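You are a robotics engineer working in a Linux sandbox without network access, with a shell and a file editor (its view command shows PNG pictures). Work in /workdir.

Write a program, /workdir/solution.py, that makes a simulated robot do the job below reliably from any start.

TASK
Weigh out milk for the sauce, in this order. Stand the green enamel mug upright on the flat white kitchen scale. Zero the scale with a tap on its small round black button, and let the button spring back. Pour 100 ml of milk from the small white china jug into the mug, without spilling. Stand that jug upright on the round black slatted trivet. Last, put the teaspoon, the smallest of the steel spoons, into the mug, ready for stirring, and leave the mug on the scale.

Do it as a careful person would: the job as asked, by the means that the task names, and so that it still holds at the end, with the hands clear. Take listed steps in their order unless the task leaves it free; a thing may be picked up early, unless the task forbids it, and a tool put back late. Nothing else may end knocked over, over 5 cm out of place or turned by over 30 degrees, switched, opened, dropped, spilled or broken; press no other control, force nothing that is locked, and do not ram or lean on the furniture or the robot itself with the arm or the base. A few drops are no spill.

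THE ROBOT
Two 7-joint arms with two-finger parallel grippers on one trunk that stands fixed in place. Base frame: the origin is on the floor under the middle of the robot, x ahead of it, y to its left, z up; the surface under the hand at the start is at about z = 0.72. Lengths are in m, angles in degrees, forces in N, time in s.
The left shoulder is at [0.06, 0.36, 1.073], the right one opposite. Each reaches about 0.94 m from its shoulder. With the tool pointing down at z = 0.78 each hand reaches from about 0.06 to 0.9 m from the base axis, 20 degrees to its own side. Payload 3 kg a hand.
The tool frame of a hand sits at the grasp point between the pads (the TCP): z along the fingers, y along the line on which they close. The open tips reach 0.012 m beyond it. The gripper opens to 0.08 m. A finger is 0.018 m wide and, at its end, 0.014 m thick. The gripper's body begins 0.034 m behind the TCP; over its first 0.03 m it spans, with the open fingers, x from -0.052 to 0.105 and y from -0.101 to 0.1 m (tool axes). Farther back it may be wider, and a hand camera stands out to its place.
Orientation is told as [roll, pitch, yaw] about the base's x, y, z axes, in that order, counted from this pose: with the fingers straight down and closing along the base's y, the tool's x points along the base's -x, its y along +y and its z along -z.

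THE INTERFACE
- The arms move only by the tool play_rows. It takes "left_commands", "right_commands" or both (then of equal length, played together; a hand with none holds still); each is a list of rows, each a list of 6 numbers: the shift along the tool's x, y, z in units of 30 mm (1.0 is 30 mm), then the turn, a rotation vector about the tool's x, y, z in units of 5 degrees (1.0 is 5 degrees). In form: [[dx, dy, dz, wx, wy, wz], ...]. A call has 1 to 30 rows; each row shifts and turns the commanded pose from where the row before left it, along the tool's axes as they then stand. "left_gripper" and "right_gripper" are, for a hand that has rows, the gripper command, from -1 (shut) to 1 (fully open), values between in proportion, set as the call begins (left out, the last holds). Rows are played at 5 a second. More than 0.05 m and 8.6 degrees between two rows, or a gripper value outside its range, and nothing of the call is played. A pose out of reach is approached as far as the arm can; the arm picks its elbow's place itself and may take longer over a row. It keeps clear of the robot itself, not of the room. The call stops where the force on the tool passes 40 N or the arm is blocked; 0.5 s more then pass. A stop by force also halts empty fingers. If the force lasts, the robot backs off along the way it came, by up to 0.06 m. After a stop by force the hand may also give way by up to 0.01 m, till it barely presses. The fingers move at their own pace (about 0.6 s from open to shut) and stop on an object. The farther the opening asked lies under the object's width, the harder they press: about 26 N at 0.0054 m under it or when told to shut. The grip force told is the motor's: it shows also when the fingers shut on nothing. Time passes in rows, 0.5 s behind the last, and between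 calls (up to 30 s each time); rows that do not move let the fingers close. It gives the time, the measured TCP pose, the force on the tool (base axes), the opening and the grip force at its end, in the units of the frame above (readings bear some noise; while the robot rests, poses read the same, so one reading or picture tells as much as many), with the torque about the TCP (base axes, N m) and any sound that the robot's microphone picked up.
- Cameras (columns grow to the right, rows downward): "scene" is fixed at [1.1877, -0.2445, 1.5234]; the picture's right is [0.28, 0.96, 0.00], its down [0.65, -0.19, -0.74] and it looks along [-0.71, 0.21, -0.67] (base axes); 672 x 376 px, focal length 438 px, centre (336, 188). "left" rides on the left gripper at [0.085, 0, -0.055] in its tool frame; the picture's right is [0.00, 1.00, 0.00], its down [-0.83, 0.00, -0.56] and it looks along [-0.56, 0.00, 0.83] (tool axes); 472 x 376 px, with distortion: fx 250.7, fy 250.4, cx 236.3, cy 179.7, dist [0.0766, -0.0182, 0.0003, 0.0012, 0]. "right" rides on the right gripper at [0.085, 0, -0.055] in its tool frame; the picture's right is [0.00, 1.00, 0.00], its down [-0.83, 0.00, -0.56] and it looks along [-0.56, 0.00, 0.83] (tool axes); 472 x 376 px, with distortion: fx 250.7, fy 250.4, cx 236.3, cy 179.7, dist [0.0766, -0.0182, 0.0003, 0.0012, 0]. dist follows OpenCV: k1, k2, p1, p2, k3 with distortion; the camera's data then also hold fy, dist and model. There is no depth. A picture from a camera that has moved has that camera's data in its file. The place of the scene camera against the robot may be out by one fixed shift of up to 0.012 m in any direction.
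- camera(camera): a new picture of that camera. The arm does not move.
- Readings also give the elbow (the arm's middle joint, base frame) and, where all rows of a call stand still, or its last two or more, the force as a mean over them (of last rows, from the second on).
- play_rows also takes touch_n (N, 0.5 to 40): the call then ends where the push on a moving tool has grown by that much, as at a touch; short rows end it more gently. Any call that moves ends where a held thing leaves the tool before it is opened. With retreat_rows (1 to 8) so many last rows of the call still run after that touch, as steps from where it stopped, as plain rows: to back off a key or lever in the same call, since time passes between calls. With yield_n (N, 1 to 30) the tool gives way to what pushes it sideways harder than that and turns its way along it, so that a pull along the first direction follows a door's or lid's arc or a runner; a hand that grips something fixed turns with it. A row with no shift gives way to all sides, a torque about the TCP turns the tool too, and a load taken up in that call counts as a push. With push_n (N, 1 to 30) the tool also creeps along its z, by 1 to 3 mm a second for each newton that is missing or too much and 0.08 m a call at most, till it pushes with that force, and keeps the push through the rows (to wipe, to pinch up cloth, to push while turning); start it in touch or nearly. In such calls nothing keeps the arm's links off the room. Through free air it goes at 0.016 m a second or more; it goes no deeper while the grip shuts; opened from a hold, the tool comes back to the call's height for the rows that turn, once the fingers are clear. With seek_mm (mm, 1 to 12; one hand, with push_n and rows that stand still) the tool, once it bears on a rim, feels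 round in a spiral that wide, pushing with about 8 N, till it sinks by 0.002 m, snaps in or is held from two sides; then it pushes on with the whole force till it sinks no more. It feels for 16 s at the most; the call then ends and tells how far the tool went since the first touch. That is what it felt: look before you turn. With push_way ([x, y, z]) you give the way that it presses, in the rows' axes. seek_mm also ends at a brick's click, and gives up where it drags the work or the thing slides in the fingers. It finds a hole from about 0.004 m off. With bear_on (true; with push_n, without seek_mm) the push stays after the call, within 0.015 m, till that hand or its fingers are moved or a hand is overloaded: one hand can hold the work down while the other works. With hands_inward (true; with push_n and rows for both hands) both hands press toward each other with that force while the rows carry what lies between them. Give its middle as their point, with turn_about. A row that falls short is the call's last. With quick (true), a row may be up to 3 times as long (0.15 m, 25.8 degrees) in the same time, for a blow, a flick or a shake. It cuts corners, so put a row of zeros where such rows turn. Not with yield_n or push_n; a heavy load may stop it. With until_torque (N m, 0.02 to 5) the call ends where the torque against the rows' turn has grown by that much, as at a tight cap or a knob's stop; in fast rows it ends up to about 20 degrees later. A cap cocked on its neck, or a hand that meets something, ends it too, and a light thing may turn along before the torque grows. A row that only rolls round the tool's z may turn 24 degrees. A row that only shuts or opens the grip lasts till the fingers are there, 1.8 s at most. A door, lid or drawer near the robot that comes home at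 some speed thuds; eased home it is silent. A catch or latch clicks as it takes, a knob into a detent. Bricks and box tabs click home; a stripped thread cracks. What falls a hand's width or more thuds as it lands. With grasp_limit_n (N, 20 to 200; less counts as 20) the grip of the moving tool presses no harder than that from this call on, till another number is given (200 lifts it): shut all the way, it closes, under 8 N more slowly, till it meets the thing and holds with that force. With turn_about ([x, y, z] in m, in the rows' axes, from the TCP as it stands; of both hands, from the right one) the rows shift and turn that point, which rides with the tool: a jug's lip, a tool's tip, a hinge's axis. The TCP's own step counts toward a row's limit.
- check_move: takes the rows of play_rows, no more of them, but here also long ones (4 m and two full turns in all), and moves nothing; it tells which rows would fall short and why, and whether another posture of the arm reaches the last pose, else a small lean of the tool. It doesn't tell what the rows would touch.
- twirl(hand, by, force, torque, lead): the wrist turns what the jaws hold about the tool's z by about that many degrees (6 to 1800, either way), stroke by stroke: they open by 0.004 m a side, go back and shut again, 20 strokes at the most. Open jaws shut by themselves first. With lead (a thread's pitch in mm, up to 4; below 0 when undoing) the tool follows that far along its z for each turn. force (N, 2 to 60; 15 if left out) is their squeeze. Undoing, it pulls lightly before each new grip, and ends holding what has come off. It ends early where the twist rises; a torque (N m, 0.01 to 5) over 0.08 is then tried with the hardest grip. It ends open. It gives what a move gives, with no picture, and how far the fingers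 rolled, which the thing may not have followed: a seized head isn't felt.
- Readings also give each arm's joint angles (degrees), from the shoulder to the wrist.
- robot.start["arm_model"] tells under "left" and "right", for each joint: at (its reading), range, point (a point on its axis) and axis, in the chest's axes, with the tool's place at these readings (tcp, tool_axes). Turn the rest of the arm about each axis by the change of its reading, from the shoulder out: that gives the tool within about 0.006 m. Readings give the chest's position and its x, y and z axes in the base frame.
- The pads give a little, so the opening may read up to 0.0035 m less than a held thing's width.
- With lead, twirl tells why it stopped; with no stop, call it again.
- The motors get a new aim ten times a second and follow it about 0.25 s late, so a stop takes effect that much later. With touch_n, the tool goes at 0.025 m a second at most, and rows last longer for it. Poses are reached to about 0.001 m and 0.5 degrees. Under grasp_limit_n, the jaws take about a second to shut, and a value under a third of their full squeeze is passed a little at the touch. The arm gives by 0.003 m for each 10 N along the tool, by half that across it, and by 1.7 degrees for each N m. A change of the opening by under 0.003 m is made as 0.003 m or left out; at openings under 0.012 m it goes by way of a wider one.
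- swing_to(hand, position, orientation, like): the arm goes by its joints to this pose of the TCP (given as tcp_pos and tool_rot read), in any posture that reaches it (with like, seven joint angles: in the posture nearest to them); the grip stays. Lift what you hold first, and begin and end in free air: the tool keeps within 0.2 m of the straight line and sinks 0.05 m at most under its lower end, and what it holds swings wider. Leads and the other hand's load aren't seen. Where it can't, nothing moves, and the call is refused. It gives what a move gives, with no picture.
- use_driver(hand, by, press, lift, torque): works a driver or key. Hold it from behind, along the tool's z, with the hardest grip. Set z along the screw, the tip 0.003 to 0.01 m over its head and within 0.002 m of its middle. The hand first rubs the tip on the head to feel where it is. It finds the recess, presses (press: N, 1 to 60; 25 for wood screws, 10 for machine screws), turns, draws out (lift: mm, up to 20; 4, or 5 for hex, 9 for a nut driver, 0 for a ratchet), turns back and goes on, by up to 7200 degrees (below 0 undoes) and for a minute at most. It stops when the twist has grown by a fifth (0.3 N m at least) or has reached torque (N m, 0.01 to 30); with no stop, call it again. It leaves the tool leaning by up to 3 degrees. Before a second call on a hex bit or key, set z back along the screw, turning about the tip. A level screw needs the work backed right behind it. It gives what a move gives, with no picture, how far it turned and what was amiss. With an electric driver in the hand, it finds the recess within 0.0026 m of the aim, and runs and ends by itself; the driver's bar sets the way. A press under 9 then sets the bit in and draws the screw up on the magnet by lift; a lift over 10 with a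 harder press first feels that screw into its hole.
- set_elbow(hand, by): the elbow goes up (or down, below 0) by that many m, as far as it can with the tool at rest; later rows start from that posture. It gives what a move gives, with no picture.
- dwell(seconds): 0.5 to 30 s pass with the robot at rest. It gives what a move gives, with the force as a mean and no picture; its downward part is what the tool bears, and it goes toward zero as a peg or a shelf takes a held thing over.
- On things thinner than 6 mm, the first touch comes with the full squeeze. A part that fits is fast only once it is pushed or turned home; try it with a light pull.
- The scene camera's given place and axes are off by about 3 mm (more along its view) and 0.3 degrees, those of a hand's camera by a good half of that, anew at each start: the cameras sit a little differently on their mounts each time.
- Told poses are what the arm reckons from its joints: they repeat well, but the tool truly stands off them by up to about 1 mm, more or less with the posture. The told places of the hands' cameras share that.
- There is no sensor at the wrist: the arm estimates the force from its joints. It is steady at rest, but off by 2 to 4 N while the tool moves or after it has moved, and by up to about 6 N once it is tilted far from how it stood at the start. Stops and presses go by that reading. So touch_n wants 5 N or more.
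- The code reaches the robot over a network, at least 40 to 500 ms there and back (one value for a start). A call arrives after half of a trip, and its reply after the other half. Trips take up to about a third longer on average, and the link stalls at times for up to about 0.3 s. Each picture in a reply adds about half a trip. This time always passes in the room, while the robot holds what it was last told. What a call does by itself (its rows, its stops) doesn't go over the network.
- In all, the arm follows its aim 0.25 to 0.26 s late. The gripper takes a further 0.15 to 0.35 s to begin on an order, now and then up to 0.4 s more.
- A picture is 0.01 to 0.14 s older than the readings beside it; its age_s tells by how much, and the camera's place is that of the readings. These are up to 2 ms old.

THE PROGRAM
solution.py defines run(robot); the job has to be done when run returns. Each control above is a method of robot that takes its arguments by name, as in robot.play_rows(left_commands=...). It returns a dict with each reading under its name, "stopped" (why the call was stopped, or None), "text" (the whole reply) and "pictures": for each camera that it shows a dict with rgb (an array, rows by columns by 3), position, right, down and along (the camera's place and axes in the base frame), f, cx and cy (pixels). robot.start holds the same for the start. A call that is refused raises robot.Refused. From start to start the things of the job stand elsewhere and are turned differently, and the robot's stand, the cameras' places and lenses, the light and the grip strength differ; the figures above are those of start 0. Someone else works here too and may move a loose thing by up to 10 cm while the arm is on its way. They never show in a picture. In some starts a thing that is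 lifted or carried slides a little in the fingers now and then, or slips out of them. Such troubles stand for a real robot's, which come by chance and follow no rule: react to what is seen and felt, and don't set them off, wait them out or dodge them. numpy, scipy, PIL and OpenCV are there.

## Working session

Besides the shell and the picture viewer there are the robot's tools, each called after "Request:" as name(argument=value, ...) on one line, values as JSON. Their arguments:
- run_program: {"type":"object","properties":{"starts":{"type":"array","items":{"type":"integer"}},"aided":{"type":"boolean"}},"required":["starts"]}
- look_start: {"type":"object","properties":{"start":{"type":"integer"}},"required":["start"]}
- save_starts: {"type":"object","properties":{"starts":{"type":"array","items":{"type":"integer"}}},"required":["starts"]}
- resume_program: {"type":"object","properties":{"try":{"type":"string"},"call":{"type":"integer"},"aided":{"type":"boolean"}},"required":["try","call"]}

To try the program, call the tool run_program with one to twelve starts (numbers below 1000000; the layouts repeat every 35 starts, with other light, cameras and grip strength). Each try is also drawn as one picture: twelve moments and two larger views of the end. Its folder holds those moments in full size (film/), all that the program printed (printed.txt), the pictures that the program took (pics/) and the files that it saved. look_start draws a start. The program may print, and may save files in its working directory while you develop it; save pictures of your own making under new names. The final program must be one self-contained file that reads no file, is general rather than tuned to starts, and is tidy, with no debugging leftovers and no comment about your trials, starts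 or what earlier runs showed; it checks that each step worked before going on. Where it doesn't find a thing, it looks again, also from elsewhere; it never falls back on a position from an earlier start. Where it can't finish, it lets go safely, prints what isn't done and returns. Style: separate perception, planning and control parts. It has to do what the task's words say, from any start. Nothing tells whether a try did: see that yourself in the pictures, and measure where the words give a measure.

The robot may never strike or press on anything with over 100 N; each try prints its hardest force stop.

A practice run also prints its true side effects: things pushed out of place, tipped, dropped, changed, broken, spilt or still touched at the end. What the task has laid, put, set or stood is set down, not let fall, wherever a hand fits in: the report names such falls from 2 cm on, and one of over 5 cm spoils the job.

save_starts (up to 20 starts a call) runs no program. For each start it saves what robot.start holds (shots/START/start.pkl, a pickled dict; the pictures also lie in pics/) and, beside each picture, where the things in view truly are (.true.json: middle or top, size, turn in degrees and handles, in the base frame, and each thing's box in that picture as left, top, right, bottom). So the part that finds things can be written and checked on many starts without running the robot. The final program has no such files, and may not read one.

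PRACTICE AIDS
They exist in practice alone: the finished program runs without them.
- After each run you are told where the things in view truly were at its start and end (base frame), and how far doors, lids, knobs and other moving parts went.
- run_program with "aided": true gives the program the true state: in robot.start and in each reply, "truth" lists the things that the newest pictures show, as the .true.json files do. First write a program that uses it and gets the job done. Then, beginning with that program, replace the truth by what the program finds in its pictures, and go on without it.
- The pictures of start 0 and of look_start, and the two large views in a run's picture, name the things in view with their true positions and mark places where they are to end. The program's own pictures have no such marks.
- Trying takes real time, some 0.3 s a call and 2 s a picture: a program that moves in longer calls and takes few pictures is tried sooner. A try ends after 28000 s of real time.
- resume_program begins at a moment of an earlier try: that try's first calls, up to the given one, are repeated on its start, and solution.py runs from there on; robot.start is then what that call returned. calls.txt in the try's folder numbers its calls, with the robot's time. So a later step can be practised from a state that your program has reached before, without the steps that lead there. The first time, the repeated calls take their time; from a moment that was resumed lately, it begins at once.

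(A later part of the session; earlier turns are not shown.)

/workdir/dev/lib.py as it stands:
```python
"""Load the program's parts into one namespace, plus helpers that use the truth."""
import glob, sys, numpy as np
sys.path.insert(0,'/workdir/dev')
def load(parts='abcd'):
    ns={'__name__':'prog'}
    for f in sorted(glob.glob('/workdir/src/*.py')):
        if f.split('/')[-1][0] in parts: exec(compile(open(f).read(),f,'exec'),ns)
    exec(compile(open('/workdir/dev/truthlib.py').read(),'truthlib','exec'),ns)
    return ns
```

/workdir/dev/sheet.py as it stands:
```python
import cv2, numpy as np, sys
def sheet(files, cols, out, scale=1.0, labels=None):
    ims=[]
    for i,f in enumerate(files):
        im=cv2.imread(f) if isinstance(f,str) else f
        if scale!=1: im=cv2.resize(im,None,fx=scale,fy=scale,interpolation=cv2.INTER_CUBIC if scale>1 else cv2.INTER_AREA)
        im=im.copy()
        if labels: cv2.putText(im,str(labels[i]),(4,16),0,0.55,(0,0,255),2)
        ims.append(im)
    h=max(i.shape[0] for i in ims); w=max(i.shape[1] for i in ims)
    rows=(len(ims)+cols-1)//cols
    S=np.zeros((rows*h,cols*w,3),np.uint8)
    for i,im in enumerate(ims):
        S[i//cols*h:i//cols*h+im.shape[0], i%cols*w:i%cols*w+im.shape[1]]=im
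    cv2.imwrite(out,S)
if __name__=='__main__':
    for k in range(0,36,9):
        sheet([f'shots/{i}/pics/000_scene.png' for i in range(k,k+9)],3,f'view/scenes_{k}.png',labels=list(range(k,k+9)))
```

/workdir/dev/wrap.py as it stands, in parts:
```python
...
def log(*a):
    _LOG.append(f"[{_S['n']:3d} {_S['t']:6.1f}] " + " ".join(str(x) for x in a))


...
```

Request:
run_program(starts=[9,24,0,13], aided=true)

```text
start 9: the program ran to its end; ended at 359 s after 185 calls; force stops 0; side effects: none; picture: runs/011_start9/film.png
truly, at the start (base frame, m): enamel mug middle [0.426, -0.059, 0.76], turned 77.0 degrees; kitchen scale pan top [0.743, 0.045, 0.738], turned -90.0 degrees; kitchen scale tare button middle [0.639, -0.01, 0.739], slid to -0.0 (shut 0.0, open 0.002); milk jug middle [0.462, -0.18, 0.77], turned 180.0 degrees; trivet top [0.391, -0.339, 0.738], turned -84.0 degrees; teaspoon middle [0.38, 0.344, 0.727], turned 127.0 degrees; ladle middle [0.76, 0.3, 0.764], turned 180.0 degrees; serving spoon middle [0.76, 0.2, 0.731], turned 180.0 degrees; kitchen scale middle [0.725, 0.045, 0.729], turned -90.0 degrees; groundnut bowl middle [0.675, -0.15, 0.754], turned 180.0 degrees; salt dish middle [0.785, -0.32, 0.743], turned 180.0 degrees
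truly, at the end (base frame, m): enamel mug middle [0.729, 0.056, 0.778], turned 120.0 degrees; kitchen scale pan top [0.743, 0.045, 0.738], turned -90.0 degrees; kitchen scale tare button middle [0.639, -0.01, 0.739], slid to -0.0 (shut 0.0, open 0.002); milk jug middle [0.409, -0.341, 0.788], turned 0.0 degrees; teaspoon middle [0.668, 0.026, 0.745], turned 85.0 degrees; trivet middle [0.391, -0.339, 0.729], turned -84.0 degrees
truly, parts that move: kitchen scale tare button slides from 0 (shut) to 2 (open) mm: -0 at the start, -0 to -0 on the way, -0 at the end; dial turns from 0 (shut) to 355 (open) degrees: 0 at the start, 0 to 0 on the way, 0 at the end
[171] Trying again: the mug is not in view.
[173] Stopped: there is no place for the spoon. Not done: put the teaspoon into the mug.
left: ['put the teaspoon into the mug'] milk 103 t 358.6 calls 185 cpu 37

start 24: the program ran to its end; ended at 280 s after 151 calls; force stops 0; side effects: none; picture: runs/011_start24/film.png
truly, at the start (base frame, m): enamel mug middle [0.261, 0.101, 0.76], turned -113.0 degrees; kitchen scale pan top [0.643, 0.195, 0.738], turned -90.0 degrees; kitchen scale tare button middle [0.539, 0.14, 0.739], slid to -0.0 (shut 0.0, open 0.002); milk jug middle [0.363, -0.053, 0.77], turned -56.0 degrees; trivet top [0.411, -0.271, 0.738], turned 151.0 degrees; teaspoon middle [0.464, 0.211, 0.727], turned 70.0 degrees; groundnut bowl middle [0.575, 0.0, 0.754], turned 180.0 degrees; mortar middle [0.725, -0.025, 0.765], turned 180.0 degrees; salt dish middle [0.685, -0.17, 0.743], turned 180.0 degrees; bowl of boiled managu middle [0.655, -0.35, 0.76], turned 180.0 degrees; trivet middle [0.411, -0.271, 0.729], turned 151.0 degrees; ladle middle [0.66, 0.45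, 0.764], turned 180.0 degrees; serving spoon middle [0.66, 0.35, 0.731], turned 180.0 degrees; kitchen scale middle [0.625, 0.195, 0.729], turned -90.0 degrees; lid middle [0.835, -0.415, 0.823], turned -100.0 degrees
truly, at the end (base frame, m): enamel mug middle [0.702, 0.23, 0.778], turned 97.0 degrees; kitchen scale pan top [0.643, 0.195, 0.738], turned -90.0 degrees; kitchen scale tare button middle [0.539, 0.14, 0.739], slid to -0.0 (shut 0.0, open 0.002); milk jug middle [0.439, 0.046, 0.77], turned 20.0 degrees; trivet top [0.411, -0.271, 0.738], turned 151.0 degrees; teaspoon middle [0.464, 0.211, 0.727], turned 70.0 degrees; trivet middle [0.411, -0.271, 0.729], turned 151.0 degrees; ladle middle [0.66, 0.45, 0.764], turned 180.0 degrees
truly, parts that move: kitchen scale tare button slides from 0 (shut) to 2 (open) mm: -0 at the start, -0 to -0 on the way, -0 at the end; front left ring knob turns from 0 (shut) to 160 (open) degrees: 0 at the start, 0 to 0 on the way, 0 at the end; dial turns from 0 (shut) to 355 (open) degrees: 0 at the start, 0 to 0 on the way, 0 at the end
[50] Trying again: the scale does not show zero.
[62] Trying again: the scale does not show zero.
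[136] Stopped: it is out of the arms' reach. Not done: pour 100 ml of milk; stand the jug on the trivet; put the teaspoon into the mug.
left: ['pour 100 ml of milk', 'stand the jug on the trivet', 'put the teaspoon into the mug'] milk 38 t 280.3 calls 151 cpu 32

start 0: the program ran to its end; ended at 232 s after 103 calls; force stops 0; side effects: none; picture: runs/011_start0/film.png
truly, at the start (base frame, m): enamel mug middle [0.486, 0.269, 0.76], turned -173.0 degrees; kitchen scale pan top [0.793, 0.095, 0.738], turned -90.0 degrees; kitchen scale tare button middle [0.689, 0.04, 0.739], slid to -0.0 (shut 0.0, open 0.002); milk jug middle [0.439, 0.046, 0.77], turned -140.0 degrees; trivet top [0.566, -0.355, 0.738], turned 111.0 degrees; teaspoon middle [0.486, 0.389, 0.727], turned -141.0 degrees; groundnut bowl middle [0.725, -0.1, 0.754], turned 180.0 degrees; ladle middle [0.81, 0.35, 0.764], turned 180.0 degrees
truly, at the end (base frame, m): enamel mug middle [0.448, -0.063, 0.76], turned 122.0 degrees; kitchen scale pan top [0.793, 0.095, 0.738], turned -90.0 degrees; kitchen scale tare button middle [0.689, 0.04, 0.739], slid to -0.0 (shut 0.0, open 0.002); milk jug middle [0.439, 0.046, 0.77], turned -140.0 degrees; trivet top [0.566, -0.355, 0.738], turned 111.0 degrees; teaspoon middle [0.486, 0.389, 0.727], turned -141.0 degrees
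truly, parts that move: kitchen scale tare button slides from 0 (shut) to 2 (open) mm: -0 at the start, -0 to -0 on the way, -0 at the end
[19] Trying again: the mug has to be taken anew.
[42] Trying again: the mug has to be taken anew.
[65] Trying again: the mug has to be taken anew.
[88] Trying again: the mug has to be taken anew.
[88] Stopped: it went wrong too often. Not done: stand the mug on the scale; zero the scale; pour 100 ml of milk; stand the jug on the trivet; put the teaspoon into the mug.
left: ['stand the mug on the scale', 'zero the scale', 'pour 100 ml of milk', 'stand the jug on the trivet', 'put the teaspoon into the mug'] milk 0 t 231.6 calls 103 cpu 72

start 13: the program ran to its end; ended at 491 s after 271 calls; force stops 0; side effects: none; picture: runs/011_start13/film.png
truly, at the start (base frame, m): enamel mug middle [0.424, 0.351, 0.76], turned -174.0 degrees; kitchen scale pan top [0.643, 0.145, 0.738], turned -90.0 degrees; kitchen scale tare button middle [0.539, 0.09, 0.739], slid to -0.0 (shut 0.0, open 0.002); milk jug middle [0.56, -0.231, 0.77], turned 179.0 degrees; trivet top [0.375, -0.261, 0.738], turned 168.0 degrees; teaspoon middle [0.396, 0.122, 0.727], turned 130.0 degrees; groundnut bowl middle [0.575, -0.05, 0.754], turned 180.0 degrees; mortar middle [0.725, -0.075, 0.765], turned 180.0 degrees; salt dish middle [0.685, -0.22, 0.743], turned 180.0 degrees; trivet middle [0.375, -0.261, 0.729], turned 168.0 degrees; bowl of boiled managu middle [0.655, -0.4, 0.76], turned 180.0 degrees; ladle middle [0.66, 0.4, 0.764], turned 180.0 degrees; kitchen scale middle [0.625, 0.145, 0.729], turned -90.0 degrees; pestle middle [0.775, 0.13, 0.739], turned -85.0 degrees
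truly, at the end (base frame, m): enamel mug middle [0.628, 0.157, 0.778], turned 122.0 degrees; kitchen scale pan top [0.643, 0.145, 0.738], turned -90.0 degrees; kitchen scale tare button middle [0.539, 0.09, 0.739], slid to -0.0 (shut 0.0, open 0.002); milk jug middle [0.389, -0.257, 0.788], turned 20.0 degrees; trivet top [0.375, -0.261, 0.738], turned 168.0 degrees; teaspoon middle [0.99, -0.521, 0.728], turned 174.0 degrees; trivet middle [0.375, -0.261, 0.729], turned 168.0 degrees; ladle middle [0.66, 0.4, 0.764], turned 180.0 degrees
truly, parts that move: kitchen scale tare button slides from 0 (shut) to 2 (open) mm: -0 at the start, -0 to -0 on the way, -0 at the end; dial turns from 0 (shut) to 355 (open) degrees: 0 at the start, 0 to 0 on the way, 0 at the end; front left ring knob turns from 0 (shut) to 160 (open) degrees: 0 at the start, 0 to 0 on the way, 0 at the end; back left ring knob turns from 0 (shut) to 160 (open) degrees: 0 at the start, 0 to 0 on the way, 0 at the end
[176] Trying again: the mug is not in view.
[244] Trying again: the spoon slipped out.
[271] Stopped: cannot find the spoon. Not done: put the teaspoon into the mug.
left: ['put the teaspoon into the mug'] milk 102 t 490.6 calls 271 cpu 78
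```

```bash
cd /workdir && cat > dev/lg.sh <<'E'
#!/bin/bash
# lg.sh run from to [pattern]
awk -v a=$2 -v b=$3 '{n=substr($0,2,3)+0; if(n>=a&&n<=b)print}' /workdir/runs/$1/log.txt | grep -v "\] camera" | grep -E "${4:-.}" | sed -E 's/ +/ /g; s/play_rows/P/; s/the commanded pose is now the measured one//' | cut -c1-${W:-190}
E
chmod +x dev/lg.sh; dev/lg.sh 011_start9 60 150 "READ|HOLD" | paste - - | awk '{print $1,$2,$3,$4,$5,$6,$7, $(NF-6),$(NF-5),$(NF-4),$(NF-3),$(NF-2),$(NF-1),$NF}' | head -40; dev/lg.sh 011_start9 140 190
```

```text
[ 61 148.2] HOLD jug 0.85 [-0. 0.5 -1.3] [-0.1 -0.2 0.1] tilt 0
[ 65 158.9] HOLD jug 0.6 [-0. ] [ 0.1 0.1 -0.3] tilt 0
[ 69 166.0] HOLD jug 0.65 [-0. tilt 0 [ 72 174.5] READ 0
[ 74 178.6] HOLD jug 0.74 [ tilt 22 [ 75 178.6] READ 0
[ 77 181.6] HOLD jug 0.72 [ tilt 25 [ 78 181.6] READ 0
[ 80 184.6] HOLD jug 0.65 [ tilt 28 [ 81 184.6] READ 0
[ 83 187.7] HOLD jug 0.56 [ tilt 31 [ 84 187.7] READ 0
[ 86 191.0] HOLD jug 0.59 [ tilt 34 [ 87 191.0] READ 0
[ 89 193.9] HOLD jug 0.58 [ tilt 37 [ 90 193.9] READ 0
[ 92 196.9] HOLD jug 0.61 [ tilt 40 [ 93 196.9] READ 0
[ 95 199.9] HOLD jug 0.65 [ tilt 43 [ 96 199.9] READ 0
[ 98 203.0] HOLD jug 0.69 [ tilt 46 [ 99 203.0] READ 4
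[101 206.1] HOLD jug 0.7 [ 0. -0.3] tilt 49 [102 206.1] READ 15
[104 209.1] HOLD jug 0.75 [ 0. 0.1] tilt 52 [105 209.1] READ 27
[107 212.2] HOLD jug 0.79 [ 0. ] tilt 55 [108 212.2] READ 41
[110 215.3] HOLD jug 0.8 [ 0. -0.3] tilt 58 [111 215.3] READ 56
[113 218.5] HOLD jug 0.77 [ 0. -0.4] tilt 61 [114 218.5] READ 72
[116 221.6] HOLD jug 0.78 [ 0. 0.4] tilt 64 [117 221.6] READ 86
[119 224.3] HOLD jug 0.79 [ 0. -0.1] tilt 65 [120 224.3] READ 95
[122 227.2] HOLD jug 0.79 [ 0. -0.1] tilt 65 [123 227.2] READ 99
[125 230.0] HOLD jug 0.79 [ 0. ] tilt 65 [126 230.0] READ 101
[128 233.2] HOLD jug 0.8 [ 0. 0.5] tilt 55 [130 236.5] READ 103
[132 242.3] HOLD jug 0.75 [ 0. 0. 0.4] [-0.1 0.2 -0.1] tilt 0
[138 254.9] HOLD jug 0.6 [ 0. 0. ] [0.2 0.3 0.4] tilt 0
[142 265.6] HOLD jug 0.85 [ 0. [ 0. 0.2 -0. ] tilt 0
[140 260.3] HOLD jug 0.75 [ 0. -0. 0.0865 -0. -0. 0. ] err [-0.8 -0.1 0. ] [0.2 0.3 0.4] tilt 0
[141 265.6] P right 18 {} -> [0.3917, -0.3398, 0.9257, 0.0, 0.2, 180.0] w 0.061 g 20.7 F [0.4, 2.0, -2.2] q [-122, 42, 116, 164, -51, 51, -140] 
[142 265.6] HOLD jug 0.85 [ 0. -0. 0.0865 -0. -0. 0. ] err [-1.5 0.2 0.2] [ 0. 0.2 -0. ] tilt 0
[143 269.9] P right 12 {} -> [0.3924, -0.3399, 0.8494, 0.0, 0.2, 180.0] w 0.061 g 21.4 F [0.5, -0.3, -2.0] q [-106, 25, 96, 164, -56, 30, -138] 
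[144 269.9] HOLD jug 0.86 [ 0. -0. 0.0865 -0. -0. 0. ] err [-0.8 0.1 -0.1] [ 0. 0.2 -0. ] tilt 0
[145 269.9] SEE trivet 0.84 [ 0.3897 -0.3397 0.72 0. -0. 0. ] err [-1.3 -0.7 0. ] [0. 0. 0.] tilt 0
[146 273.4] P right 5 {'touch_n': 8} -> [0.3909, -0.341, 0.8359, -0.1, 0.2, 180.0] w 0.061 g 21.0 F [-0.1, -0.4, -1.7] q [-100, 20, 89, 164, -54, 25, -139] 
[147 276.6] P right 16 {'touch_n': 6} -> [0.3908, -0.3406, 0.8251, 0.0, 0.2, 180.0] w 0.061 g 21.0 F [-0.3, 1.3, -1.9] q [-91, 16, 81, 164, -51, 20, -141] STOP stopped in row 11 (right hand)
[147 276.6] move short [ 0.0011 -0.0009 0.0096 0. 0.2 360. ]
[148 278.7] P right 4 {'right_gripper': 1.0} -> [0.3909, -0.3406, 0.8246, 0.0, 0.2, 180.0] w 0.0799 g 0.0 F [-0.2, 2.2, 1.4] q [-91, 16, 81, 164, -51, 20, -141] 
[149 282.0] P right 12 {} -> [0.3905, -0.3412, 0.9254, 0.0, 0.2, 179.9] w 0.0799 g 0.1 F [0.2, 0.9, 0.0] q [-124, 40, 119, 164, -48, 49, -143] 
[150 282.0] SEE jug 0.81 [ 0.3905 -0.3416 0.738 0. -0. 179.7878] err [-1. -0.6 0. ] [ 0. 0. -0.2] tilt 0
[150 282.0] PRINT Done: stand the jug on the trivet
[151 286.8] P right 7 {} -> [0.4391, -0.3374, 0.9992, 0.0, 0.1, -180.0] w 0.0799 g 0.1 F [0.3, 0.1, 0.3] q [-120, 41, 124, 152, -39, 60, -146] 
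[152 288.9] P right 6 {} -> [0.4391, -0.3377, 1.1299, 0.0, 0.2, 180.0] w 0.0799 g 0.0 F [1.0, 0.8, -0.5] q [-121, 48, 136, 139, -31, 80, -148] 
[153 294.5] swing_to right 0 {} -> [0.3603, -0.4503, 1.1298, 20.1, 13.9, -0.1] w 0.0799 g 0.1 F [0.2, 3.4, -0.4] q [-7, -32, -15, 139, 7, 92, -17] 
[154 296.8] swing_to left 0 {} -> [0.4352, 0.2989, 1.0, 0.3, 20.1, -52.2] w 0.0799 g 0.2 F [-0.7, -0.4, -0.2] q [-10, -16, 24, 144, -7, 66, -36] 
[154 296.8] PLAN left 0.6 of 79 [ -0.05 0. 0.015 0. 20. 180. ] [-11. -16. 24. 144. -7. 66. -36.]
[155 299.1] P left 7 {'left_gripper': -0.24880952380952392} -> [0.4115, 0.3026, 0.8349, -0.1, 19.8, -52.0] w 0.0305 g 0.1 F [0.6, -0.2, 0.3] q [-12, 5, 24, 153, -23, 40, -20] 
[156 299.1] SEE spoon 0.88 [ 0.3819 0.3427 0.72 0. -0. 127.8423] err [ 1.9 -1.3 0. ] [0. 0. 0.8] tilt 0
[157 301.9] P left 6 {'left_gripper': -0.24880952380952392} -> [0.4121, 0.303, 0.77, -0.2, 19.8, -52.0] w 0.0305 g 0.1 F [0.8, -1.5, 1.3] q [-10, 18, 18, 150, -36, 33, -9] 
[158 301.9] SEE spoon 0.87 [ 0.382 0.343 0.72 0. -0. 127.6516] err [ 2. -1. 0.] [0. 0. 0.7] tilt 0
[159 305.7] P left 10 {'touch_n': 8} -> [0.4118, 0.3022, 0.7348, -0.2, 19.8, -52.1] w 0.0305 g 0.1 F [0.0, -1.1, 1.1] q [-7, 25, 15, 147, -42, 30, -4] 
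[160 307.8] P left 4 {'left_gripper': -1.0} -> [0.412, 0.3023, 0.7349, -0.2, 19.8, -52.0] w 0.0083 g 20.7 F [0.4, -1.1, 1.1] q [-7, 25, 15, 147, -42, 30, -4] 
[161 309.5] P left 4 {} -> [0.4123, 0.3026, 0.7491, -0.2, 19.8, -52.0] w 0.0083 g 21.4 F [-0.8, -1.4, -0.9] q [-8, 22, 16, 148, -40, 31, -6] 
[162 309.5] HOLD spoon 0.78 [ -0.0501 0. 0.0149 0. 20. 180. ] err [ 1.4 -2. 0.1] [0.2 0.2 1.1] tilt 0
[163 314.5] P left 16 {} -> [0.4123, 0.3031, 0.8555, -0.1, 19.7, -52.0] w 0.0083 g 21.4 F [-0.6, -0.7, -0.3] q [-11, 1, 24, 153, -19, 43, -23] 
[164 314.5] HOLD spoon 0.69 [ -0.0501 0. 0.0149 0. 20. 180. ] err [ 1.5 -2.5 1.4] [0.1 0.3 1. ] tilt 0
[165 319.8] P left 18 {} -> [0.5891, 0.1461, 0.8992, -0.2, -8.3, -55.9] w 0.0083 g 21.0 F [-0.1, -1.1, 0.1] q [-11, 18, 32, 128, -9, 30, -30] 
[166 319.8] HOLD spoon 0.6 [ -0.0501 0. 0.0149 0. 20. 180. ] err [ 2.2 -4.3 35.4] [ 0.2 28.3 1.2] tilt 29
[167 324.8] P left 17 {} -> [0.7642, -0.0024, 0.9415, -0.6, -36.3, -59.3] w 0.0083 g 20.6 F [-0.3, 0.3, -1.4] q [-5, 48, 37, 90, -6, 22, -39] 
[168 324.8] HOLD spoon 0.5 [ -0.0501 0. 0.0149 0. 20. 180. ] err [ 3. -5.3 60.6] [ 0.9 56.3 1.1] tilt 57
[169 326.9] P left 2 {} -> [0.7641, -0.0023, 0.9368, -0.6, -36.2, -59.3] w 0.0083 g 20.9 F [0.2, -0.4, -0.4] q [-5, 48, 37, 90, -6, 21, -39] 
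[170 326.9] HOLD spoon 0.48 [ -0.0501 0. 0.0149 -0. 20. 180. ] err [ 2.9 -6.1 59.9] [ 0.9 56.2 1.1] tilt 57
[171 326.9] SEE mug 0.1 [ 0.853 0.0234 0.72 0. -0. -31.7861] err [117. -18.7 -18. ] [ 0. 0. -151.8] tilt 0
[171 326.9] PRINT Trying again: the mug is not in view.
[172 332.6] P left 13 {} -> [0.7185, 0.0217, 1.0007, -0.6, -36.3, -59.3] w 0.0083 g 21.1 F [-0.1, 0.1, -2.2] q [-14, 35, 44, 103, -2, 21, -40] 
[173 332.6] HOLD spoon 0.47 [ -0.0501 0. 0.0149 0. 20. 180. ] err [ 2.3 -5.2 60.8] [ 0.9 56.3 1.1] tilt 57
[173 332.6] PRINT Stopped: there is no place for the spoon. Not done: put the teaspoon into the mug.
[174 334.9] P left 2 {} -> [0.7185, 0.0217, 1.0005, -0.6, -36.3, -59.3] w 0.0083 g 21.5 F [-0.3, 0.1, -2.5] q [-14, 35, 44, 103, -2, 21, -40] 
[175 334.9] HOLD spoon 0.47 [ -0.0501 0. 0.0149 0. 20. 180. ] err [ 2.3 -5.2 60.6] [ 0.9 56.3 1.1] tilt 57
[176 337.0] P left 1 {} -> [0.7185, 0.0217, 1.0005, -0.6, -36.2, -59.3] w 0.0083 g 21.2 F [-0.1, 0.3, -2.2] q [-14, 35, 44, 103, -2, 21, -40] 
[177 337.0] HOLD spoon 0.47 [ -0.0501 0. 0.0149 -0. 20. 180. ] err [ 2.3 -5.1 60.6] [ 0.9 56.2 1.1] tilt 57
[178 339.0] P left 1 {} -> [0.7185, 0.0217, 1.0005, -0.6, -36.2, -59.3] w 0.0083 g 21.0 F [0.0, 0.2, -2.3] q [-14, 35, 44, 103, -2, 21, -40] 
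[179 339.0] HOLD spoon 0.47 [ -0.0501 0. 0.0149 -0. 20. 180. ] err [ 2.3 -5.1 60.6] [ 0.9 56.2 1.1] tilt 57
[180 345.0] P left 21 {'touch_n': 8} -> [0.7181, 0.0215, 0.9068, -0.6, -36.2, -59.3] w 0.0083 g 21.3 F [-0.2, -0.7, -1.3] q [-10, 44, 39, 104, -4, 12, -41] 
[181 348.1] P left 21 {'touch_n': 8} -> [0.7179, 0.0207, 0.8558, -0.6, -36.2, -59.3] w 0.0 g 16.4 F [-0.5, -0.4, 0.0] q [-7, 50, 37, 102, -6, 8, -42] STOP stopped in row 12 (left hand): the 
[181 348.1] move short [ 0.0006 0.0008 0.1358 -0.6 -0.2 0.7 ]
[182 350.6] P left 4 {'left_gripper': -0.24880952380952392} -> [0.7179, 0.021, 0.8559, -0.6, -36.2, -59.3] w 0.03 g 0.0 F [-0.4, -0.3, 0.2] q [-8, 50, 37, 102, -6, 8, -42] 
[183 353.9] P left 12 {} -> [0.7076, 0.0386, 0.9495, -0.6, -36.2, -59.3] w 0.03 g 0.0 F [-0.5, -0.6, -1.9] q [-16, 38, 44, 108, -3, 15, -41] 
[184 355.7] P left 4 {} -> [0.7078, 0.0392, 1.0003, -0.6, -36.2, -59.3] w 0.03 g 0.0 F [-0.4, -1.2, -1.0] q [-18, 34, 47, 108, -1, 20, -41] 
[185 358.6] swing_to left 0 {} -> [0.3599, 0.4503, 1.1301, -20.1, 14.0, 0.2] w 0.03 g 0.0 F [-0.9, -0.5, -0.6] q [-7, -32, -15, 138, 7, 92, -17] 
```

```bash
cd /workdir && dev/lg.sh 011_start24 19 70 | cut -c1-170;  dev/lg.sh 011_start24 70 151 "PRINT|SEE|READ|PLAN|STOP|short|REFUSED"; cd dev; python runlib.py 4 011_start9:162h,166h,168h,171m 011_start0:19h,42h,65h,88h
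```

```text
[ 19 47.3] HOLD mug 0.43 [ -0.0344 0.0184 0.0679 -0. 0.1581 -120. ] err [ 0.1 -2.1 -2.2] [ 0.1 0.3 -8.2] tilt 1
[ 20 51.2] P right 13 {} -> [0.3023, 0.1357, 0.8799, 0.0, 0.4, 124.7] w 0.0029 g 38.2 F [-0.4, -0.1, -1.6] q [2, 38, 64, 124, -48, 49, -29] 
[ 21 51.2] HOLD mug 0.6 [ -0.0344 0.0184 0.0679 -0. 0.1581 -120. ] err [-0.6 -3.1 -3. ] [ 0.2 -0.1 -8.3] tilt 1
[ 22 55.2] P right 14 {} -> [0.49, 0.1361, 0.8798, -0.2, 0.1, 62.4] w 0.0029 g 38.3 F [-0.9, -0.6, -1.3] q [8, 44, 47, 101, -39, 54, 10] 
[ 23 55.2] HOLD mug 0.5 [ -0.0344 0.0184 0.0679 -0. 0.1581 -120. ] err [-1.6 -1. -2.3] [ 0. 0.2 -8.6] tilt 1
[ 24 58.9] P right 12 {} -> [0.6379, 0.1552, 0.8803, 0.1, 0.2, -0.1] w 0.0029 g 37.7 F [-0.7, 0.1, -1.5] q [24, 59, 31, 61, -29, 67, 53] 
[ 25 58.9] HOLD mug 0.52 [ -0.0344 0.0184 0.0679 -0. 0.1581 -120. ] err [-1.2 1.9 -2.6] [-0. -0.1 -8.1] tilt 0
[ 26 61.9] P right 9 {} -> [0.6384, 0.1543, 0.8315, 0.2, 0.2, 0.0] w 0.0029 g 38.0 F [-0.4, -0.1, -0.9] q [25, 63, 29, 60, -29, 63, 53] 
[ 27 61.9] HOLD mug 0.5 [ -0.0344 0.0184 0.0679 -0. 0.1581 -120. ] err [-1.7 2.1 -2.3] [-0.1 -0.2 -8. ] tilt 1
[ 29 64.4] P right 5 {'touch_n': 8} -> [0.638, 0.1547, 0.8185, 0.2, 0.2, 0.0] w 0.0029 g 37.8 F [0.2, -0.6, -1.0] q [24, 65, 30, 60, -31, 62, 54] 
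[ 30 68.1] P right 16 {'touch_n': 6} -> [0.6384, 0.1547, 0.8024, 0.5, 0.5, 0.1] w 0.0029 g 38.1 F [-0.4, 0.1, 0.9] q [24, 67, 30, 59, -31, 61, 53] STOP stopped in row 15 
[ 30 68.1] move short [ 0.0006 -0.002 0.0055 0.5 0.3419 0.0001]
[ 31 69.9] P right 4 {'right_gripper': 0.0} -> [0.6383, 0.1548, 0.8024, -0.1, 0.0, 0.1] w 0.0401 g 0.1 F [0.4, -0.3, 0.5] q [25, 67, 30, 59, -31, 62, 54] 
[ 32 72.9] P right 12 {} -> [0.6375, 0.1551, 0.902, -0.1, 0.1, 0.1] w 0.0401 g 0.1 F [-0.8, 0.0, 0.2] q [24, 58, 31, 60, -28, 69, 53] 
[ 33 72.9] SEE mug 0.59 [ 0.6376 0.1921 0.738 0. -0. 127.1366] err [-1.4 -0.4 0. ] [ 0. 0. -1.9] tilt 0
[ 34 75.4] P right 7 {} -> [0.6114, 0.133, 0.9997, -0.1, -0.1, 0.1] w 0.0401 g 0.0 F [-0.2, 1.1, 0.5] q [18, 44, 36, 71, -25, 72, 54] 
[ 35 78.3] swing_to right 0 {} -> [0.3594, -0.4503, 1.1293, 20.2, 14.0, 0.1] w 0.0401 g 0.0 F [0.4, -0.1, 0.6] q [-7, -32, -15, 139, 7, 92, -17] 
[ 36 80.8] swing_to left 0 {} -> [0.553, 0.1905, 0.9997, -0.1, 24.4, -19.1] w 0.0799 g 0.1 F [-2.5, -0.2, 1.7] q [-17, 18, 40, 108, -10, 83, 8] 
[ 36 80.8] PLAN left 0.3 of 12 [-18. 18. 40. 108. -10. 83. 8.]
[ 37 82.4] P left 5 {'left_gripper': 1.0} -> [0.5532, 0.1916, 0.8896, 0.0, 24.1, -19.0] w 0.0799 g 0.0 F [-0.9, -1.7, 0.1] q [-14, 28, 35, 113, -15, 70, 11] 
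[ 38 82.4] SEE scale 0.82 [ 0.6251 0.1949 0.72 0. -0. 0.0897] err [ 0.1 -0.1 0. ] [0. 0. 0.1] tilt 0
[ 38 82.4] READ 140
[ 38 82.4] PRINT Done: stand the mug on the scale
[ 39 85.4] P left 7 {} -> [0.5529, 0.1917, 1.0007, 0.0, 24.0, -19.0] w 0.0799 g 0.0 F [-1.5, 0.4, -1.4] q [-16, 17, 38, 108, -9, 82, 7] 
[ 40 87.8] swing_to left 0 {} -> [0.3597, 0.4504, 1.1299, -20.0, 14.0, 0.1] w 0.0799 g 0.0 F [-0.3, -0.9, 1.0] q [-7, -32, -15, 139, 7, 92, -17] 
[ 41 90.9] swing_to right 0 {} -> [0.5419, 0.1361, 1.0004, -18.2, 14.2, 59.9] w 0.0401 g 0.0 F [-0.6, 0.0, -1.1] q [16, 51, 58, 73, -57, 95, 10] 
[ 41 90.9] PLAN right 1.9 of 80 [ 14. 53. 61. 73. -60. 96. 11.]
[ 42 92.7] P right 6 {'right_gripper': -1.0} -> [0.5405, 0.1357, 0.8553, -18.1, 13.7, 59.9] w 0.0 g 29.3 F [-1.2, 0.2, 1.1] q [16, 60, 52, 78, -63, 83, 16] 
[ 43 92.7] SEE scale 0.91 [ 0.6254 0.1947 0.72 0. -0. 0.0068] err [ 0.4 -0.3 0. ] [0. 0. 0.] tilt 0
[ 44 95.4] P right 9 {} -> [0.5414, 0.1419, 0.7778, -18.1, 9.9, 60.3] w 0.0 g 29.5 F [-6.3, -3.3, 30.2] q [18, 66, 48, 78, -68, 74, 20] 
[ 44 95.4] move short [-0.0002 0.0063 0.0149 -0.1 -4.1 0.3829]
[ 45 97.4] P right 7 {} -> [0.5439, 0.141, 0.8526, -18.0, 13.7, 60.0] w 0.0 g 29.7 F [-1.3, -0.4, -1.1] q [18, 61, 51, 76, -63, 83, 16] 
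[ 45 97.4] move short [ 0.0025 -0.0009 -0.0152 0.1 3.8 -0.3 ]
[ 46 99.7] P right 8 {} -> [0.5449, 0.1408, 0.9999, -18.0, 13.7, 60.0] w 0.0 g 29.6 F [0.0, -1.1, -1.3] q [17, 51, 56, 71, -56, 94, 9] 
[ 47 102.9] swing_to right 0 {} -> [0.3599, -0.4499, 1.13, 19.9, 13.8, -0.3] w 0.0 g 29.8 F [-0.3, 0.9, -0.1] q [-8, -32, -14, 139, 7, 92, -17] 
[ 48 105.4] swing_to left 0 {} -> [0.5527, 0.1901, 0.9998, 0.1, 24.3, -18.8] w 0.0799 g 0.1 F [-1.4, -0.8, 0.2] q [-17, 18, 40, 108, -10, 83, 8] 
[ 48 105.4] PLAN left 0.3 of 12 [-18. 18. 40. 108. -10. 83. 8.]
[ 49 107.0] P left 5 {'left_gripper': 1.0} -> [0.5515, 0.1902, 0.89, 0.2, 24.1, -19.2] w 0.0799 g 0.0 F [0.3, 0.4, 0.6] q [-14, 27, 36, 113, -16, 70, 11] 
[ 50 107.0] SEE scale 0.98 [ 0.6252 0.1951 0.72 0. -0. 0.1092] err [0.2 0.1 0. ] [0. 0. 0.1] tilt 0
[ 50 107.0] READ 140
[ 50 107.0] PRINT Trying again: the scale does not show zero.
[ 51 110.2] P left 7 {} -> [0.5512, 0.1903, 1.0008, 0.2, 24.0, -19.2] w 0.0799 g 0.1 F [-1.2, -1.1, -0.2] q [-16, 17, 38, 108, -9, 82, 7] 
[ 52 112.6] swing_to left 0 {} -> [0.3601, 0.4502, 1.1296, -20.0, 13.9, -0.2] w 0.0799 g 0.1 F [-1.1, -0.9, 1.6] q [-7, -32, -15, 139, 7, 92, -17] 
[ 53 115.7] swing_to right 0 {} -> [0.5418, 0.1359, 1.0004, -17.9, 14.1, 59.9] w 0.0 g 29.7 F [0.0, -0.7, 0.5] q [16, 51, 58, 73, -57, 95, 10] 
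[ 53 115.7] PLAN right 1.9 of 80 [ 14. 53. 61. 73. -60. 96. 11.]
[ 54 117.5] P right 6 {'right_gripper': -1.0} -> [0.5408, 0.136, 0.8561, -18.2, 13.7, 60.2] w 0.0 g 29.5 F [-0.4, 0.3, 0.6] q [16, 60, 52, 78, -63, 83, 16] 
[ 55 117.5] SEE scale 0.91 [ 0.6255 0.1944 0.72 0. -0. -0.0021] err [ 0.5 -0.6 0. ] [ 0. 0. -0.] tilt 0
[ 56 120.2] P right 9 {} -> [0.5417, 0.1423, 0.778, -18.2, 10.1, 60.6] w 0.0 g 29.5 F [-6.2, 0.3, 27.9] q [18, 66, 48, 78, -68, 74, 20] 
[ 56 120.2] move short [ 0.0001 0.007 0.0151 -0.2 -3.9 0.7113]
[ 57 122.5] P right 7 {} -> [0.5449, 0.14, 0.8522, -18.1, 13.8, 60.1] w 0.0 g 29.3 F [-0.3, -0.7, 0.2] q [17, 61, 51, 76, -63, 83, 16] 
[ 57 122.5] move short [ 0.0032 -0.0023 -0.0158 0.1 3.7 -0.5 ]
[ 58 124.8] P right 8 {} -> [0.5451, 0.1405, 1.0003, -18.1, 13.8, 60.1] w 0.0 g 29.5 F [0.6, 0.1, 0.5] q [17, 51, 56, 72, -56, 94, 9] 
[ 59 127.9] swing_to right 0 {} -> [0.3602, -0.4508, 1.1299, 20.2, 14.1, 0.0] w 0.0 g 29.2 F [1.0, 0.9, 0.5] q [-8, -32, -14, 138, 7, 92, -18] 
[ 60 130.4] swing_to left 0 {} -> [0.5524, 0.1895, 1.0003, -0.1, 24.2, -19.1] w 0.0799 g 0.0 F [-0.6, -0.4, 1.3] q [-17, 18, 40, 108, -9, 83, 8] 
[ 60 130.4] PLAN left 0.3 of 12 [-18. 18. 40. 108. -10. 83. 8.]
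[ 61 132.1] P left 5 {'left_gripper': 1.0} -> [0.5516, 0.1903, 0.8887, -0.2, 24.3, -19.0] w 0.0799 g 0.0 F [-2.7, -0.6, 0.6] q [-14, 28, 35, 113, -15, 70, 11] 
[ 62 132.1] SEE scale 0.96 [ 0.6255 0.1948 0.72 0. -0. 0.0061] err [ 0.5 -0.2 0. ] [0. 0. 0.] tilt 0
[ 62 132.1] READ 140
[ 62 132.1] PRINT Trying again: the scale does not show zero.
[ 63 135.1] P left 7 {} -> [0.5519, 0.1905, 1.0004, -0.1, 24.1, -19.0] w 0.0799 g 0.0 F [-1.6, -0.3, -0.3] q [-18, 18, 40, 108, -9, 83, 8] 
[ 64 137.6] swing_to left 0 {} -> [0.3599, 0.4503, 1.1304, -20.0, 14.1, -0.2] w 0.0799 g 0.1 F [-0.1, -1.2, 1.1] q [-7, -32, -15, 138, 7, 92, -17] 
[ 65 140.7] swing_to right 0 {} -> [0.5414, 0.136, 0.9996, -18.0, 14.0, 60.0] w 0.0 g 29.2 F [-0.9, -0.2, 0.6] q [16, 51, 57, 73, -57, 95, 10] 
[ 65 140.7] PLAN right 3.2 of 80 [ 14. 53. 61. 73. -60. 96. 11.]
[ 66 142.5] P right 6 {'right_gripper': -1.0} -> [0.5417, 0.1359, 0.8561, -18.0, 14.0, 60.0] w 0.0 g 29.8 F [-1.4, -0.9, 0.7] q [17, 60, 51, 78, -62, 83, 16] 
[ 67 142.5] SEE scale 0.92 [ 0.6258 0.1941 0.72 0. -0. 0.0024] err [ 0.8 -0.9 0. ] [0. 0. 0.] tilt 0
[ 68 145.2] P right 9 {} -> [0.5421, 0.1359, 0.7631, -18.0, 13.8, 60.0] w 0.0 g 29.3 F [-0.5, 0.6, -0.4] q [20, 68, 47, 75, -67, 77, 18] 
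[ 69 149.8] P right 19 {'touch_n': 15.0, 'retreat_rows': 2} -> [0.5423, 0.1346, 0.7695, -18.0, 14.0, 59.9] w 0.0 g 29.2 F [-0.3, -0.5, -0.3] q [20, 67, 46, 75, -66, 77, 1
[ 70 152.0] P right 7 {} -> [0.5418, 0.1344, 0.8604, -18.0, 13.9, 60.0] w 0.0 g 29.3 F [0.4, 0.6, 0.8] q [17, 59, 51, 78, -62, 83, 16] 
[ 73 160.0] PLAN left 0.3 of 12 [-18. 18. 40. 108. -10. 83. 8.]
[ 75 161.6] SEE scale 0.89 [ 0.6254 0.195 0.72 0. -0. 0.0658] err [0.4 0. 0. ] [0. 0. 0.1] tilt 0
[ 75 161.6] READ 0
[ 75 161.6] PRINT Done: zero the scale
[ 77 170.1] PLAN left 0.8 of 9 [0. 0. 0.086 0. 0. 0. ] [ -1. -6. 54. 134. 7. 50. -187.]
[ 79 171.8] SEE jug 0.94 [ 0.3541 -0.0375 0.72 0. -0. 123.8329] err [0.8 1. 0. ] [ 0. 0. -0.2] tilt 0
[ 81 173.8] SEE jug 0.92 [ 0.3532 -0.0373 0.72 0. -0. 123.9248] err [-0. 1.2 0. ] [ 0. 0. -0.1] tilt 0
[ 94 198.3] PLAN right 6.8 of 6 [-13. 1. 38. 135. 72. 48. 94.]
[ 96 201.3] READ 0
[ 99 204.5] READ 0
[102 206.4] READ 0
[105 208.2] READ 0
[108 209.9] READ 38
[111 211.7] READ 3
[112 211.7] READ 6
[116 216.9] READ 0
[123 230.6] PLAN right 6.9 of 3 [ 1. -12. 33. 149. 101. 38. 55.]
[125 233.6] READ 0
[128 239.8] swing_to REFUSED it found no way there; nothing moved
[129 239.8] swing_to REFUSED it found no way there; nothing moved
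[130 243.4] PLAN right 7.0 of 2 [ -3. -2. 77. 138. -81. 43. -56.]
[132 246.4] READ 0
[135 253.1] swing_to REFUSED it found no way there; nothing moved
[136 253.1] swing_to REFUSED it found no way there; nothing moved
[136 253.1] PRINT Stopped: it is out of the arms' reach. Not done: pour 100 ml of milk; stand the jug on the trivet; put the teaspoon into the mug.
[146 269.8] P left 16 {'touch_n': 6} -> [0.4212, 0.0404, 0.8066, -0.1, 0.1, -159.9] w 0.061 g 37.7 F [-1.3, 0.7, -3.3] q [9, 22, 28, 139, -28, 24, -99] STOP stopped in row 13 (left hand): th
[146 269.8] move short [ 0.0012 0.0004 0.0091 -0.1 0.1 0.1 ]
[149 274.9] SEE jug 0.94 [ 0.4217 0.0416 0.72 0. -0. -160.0458] err [-0.9 1.6 0. ] [ 0. 0. -0.] tilt 0
```

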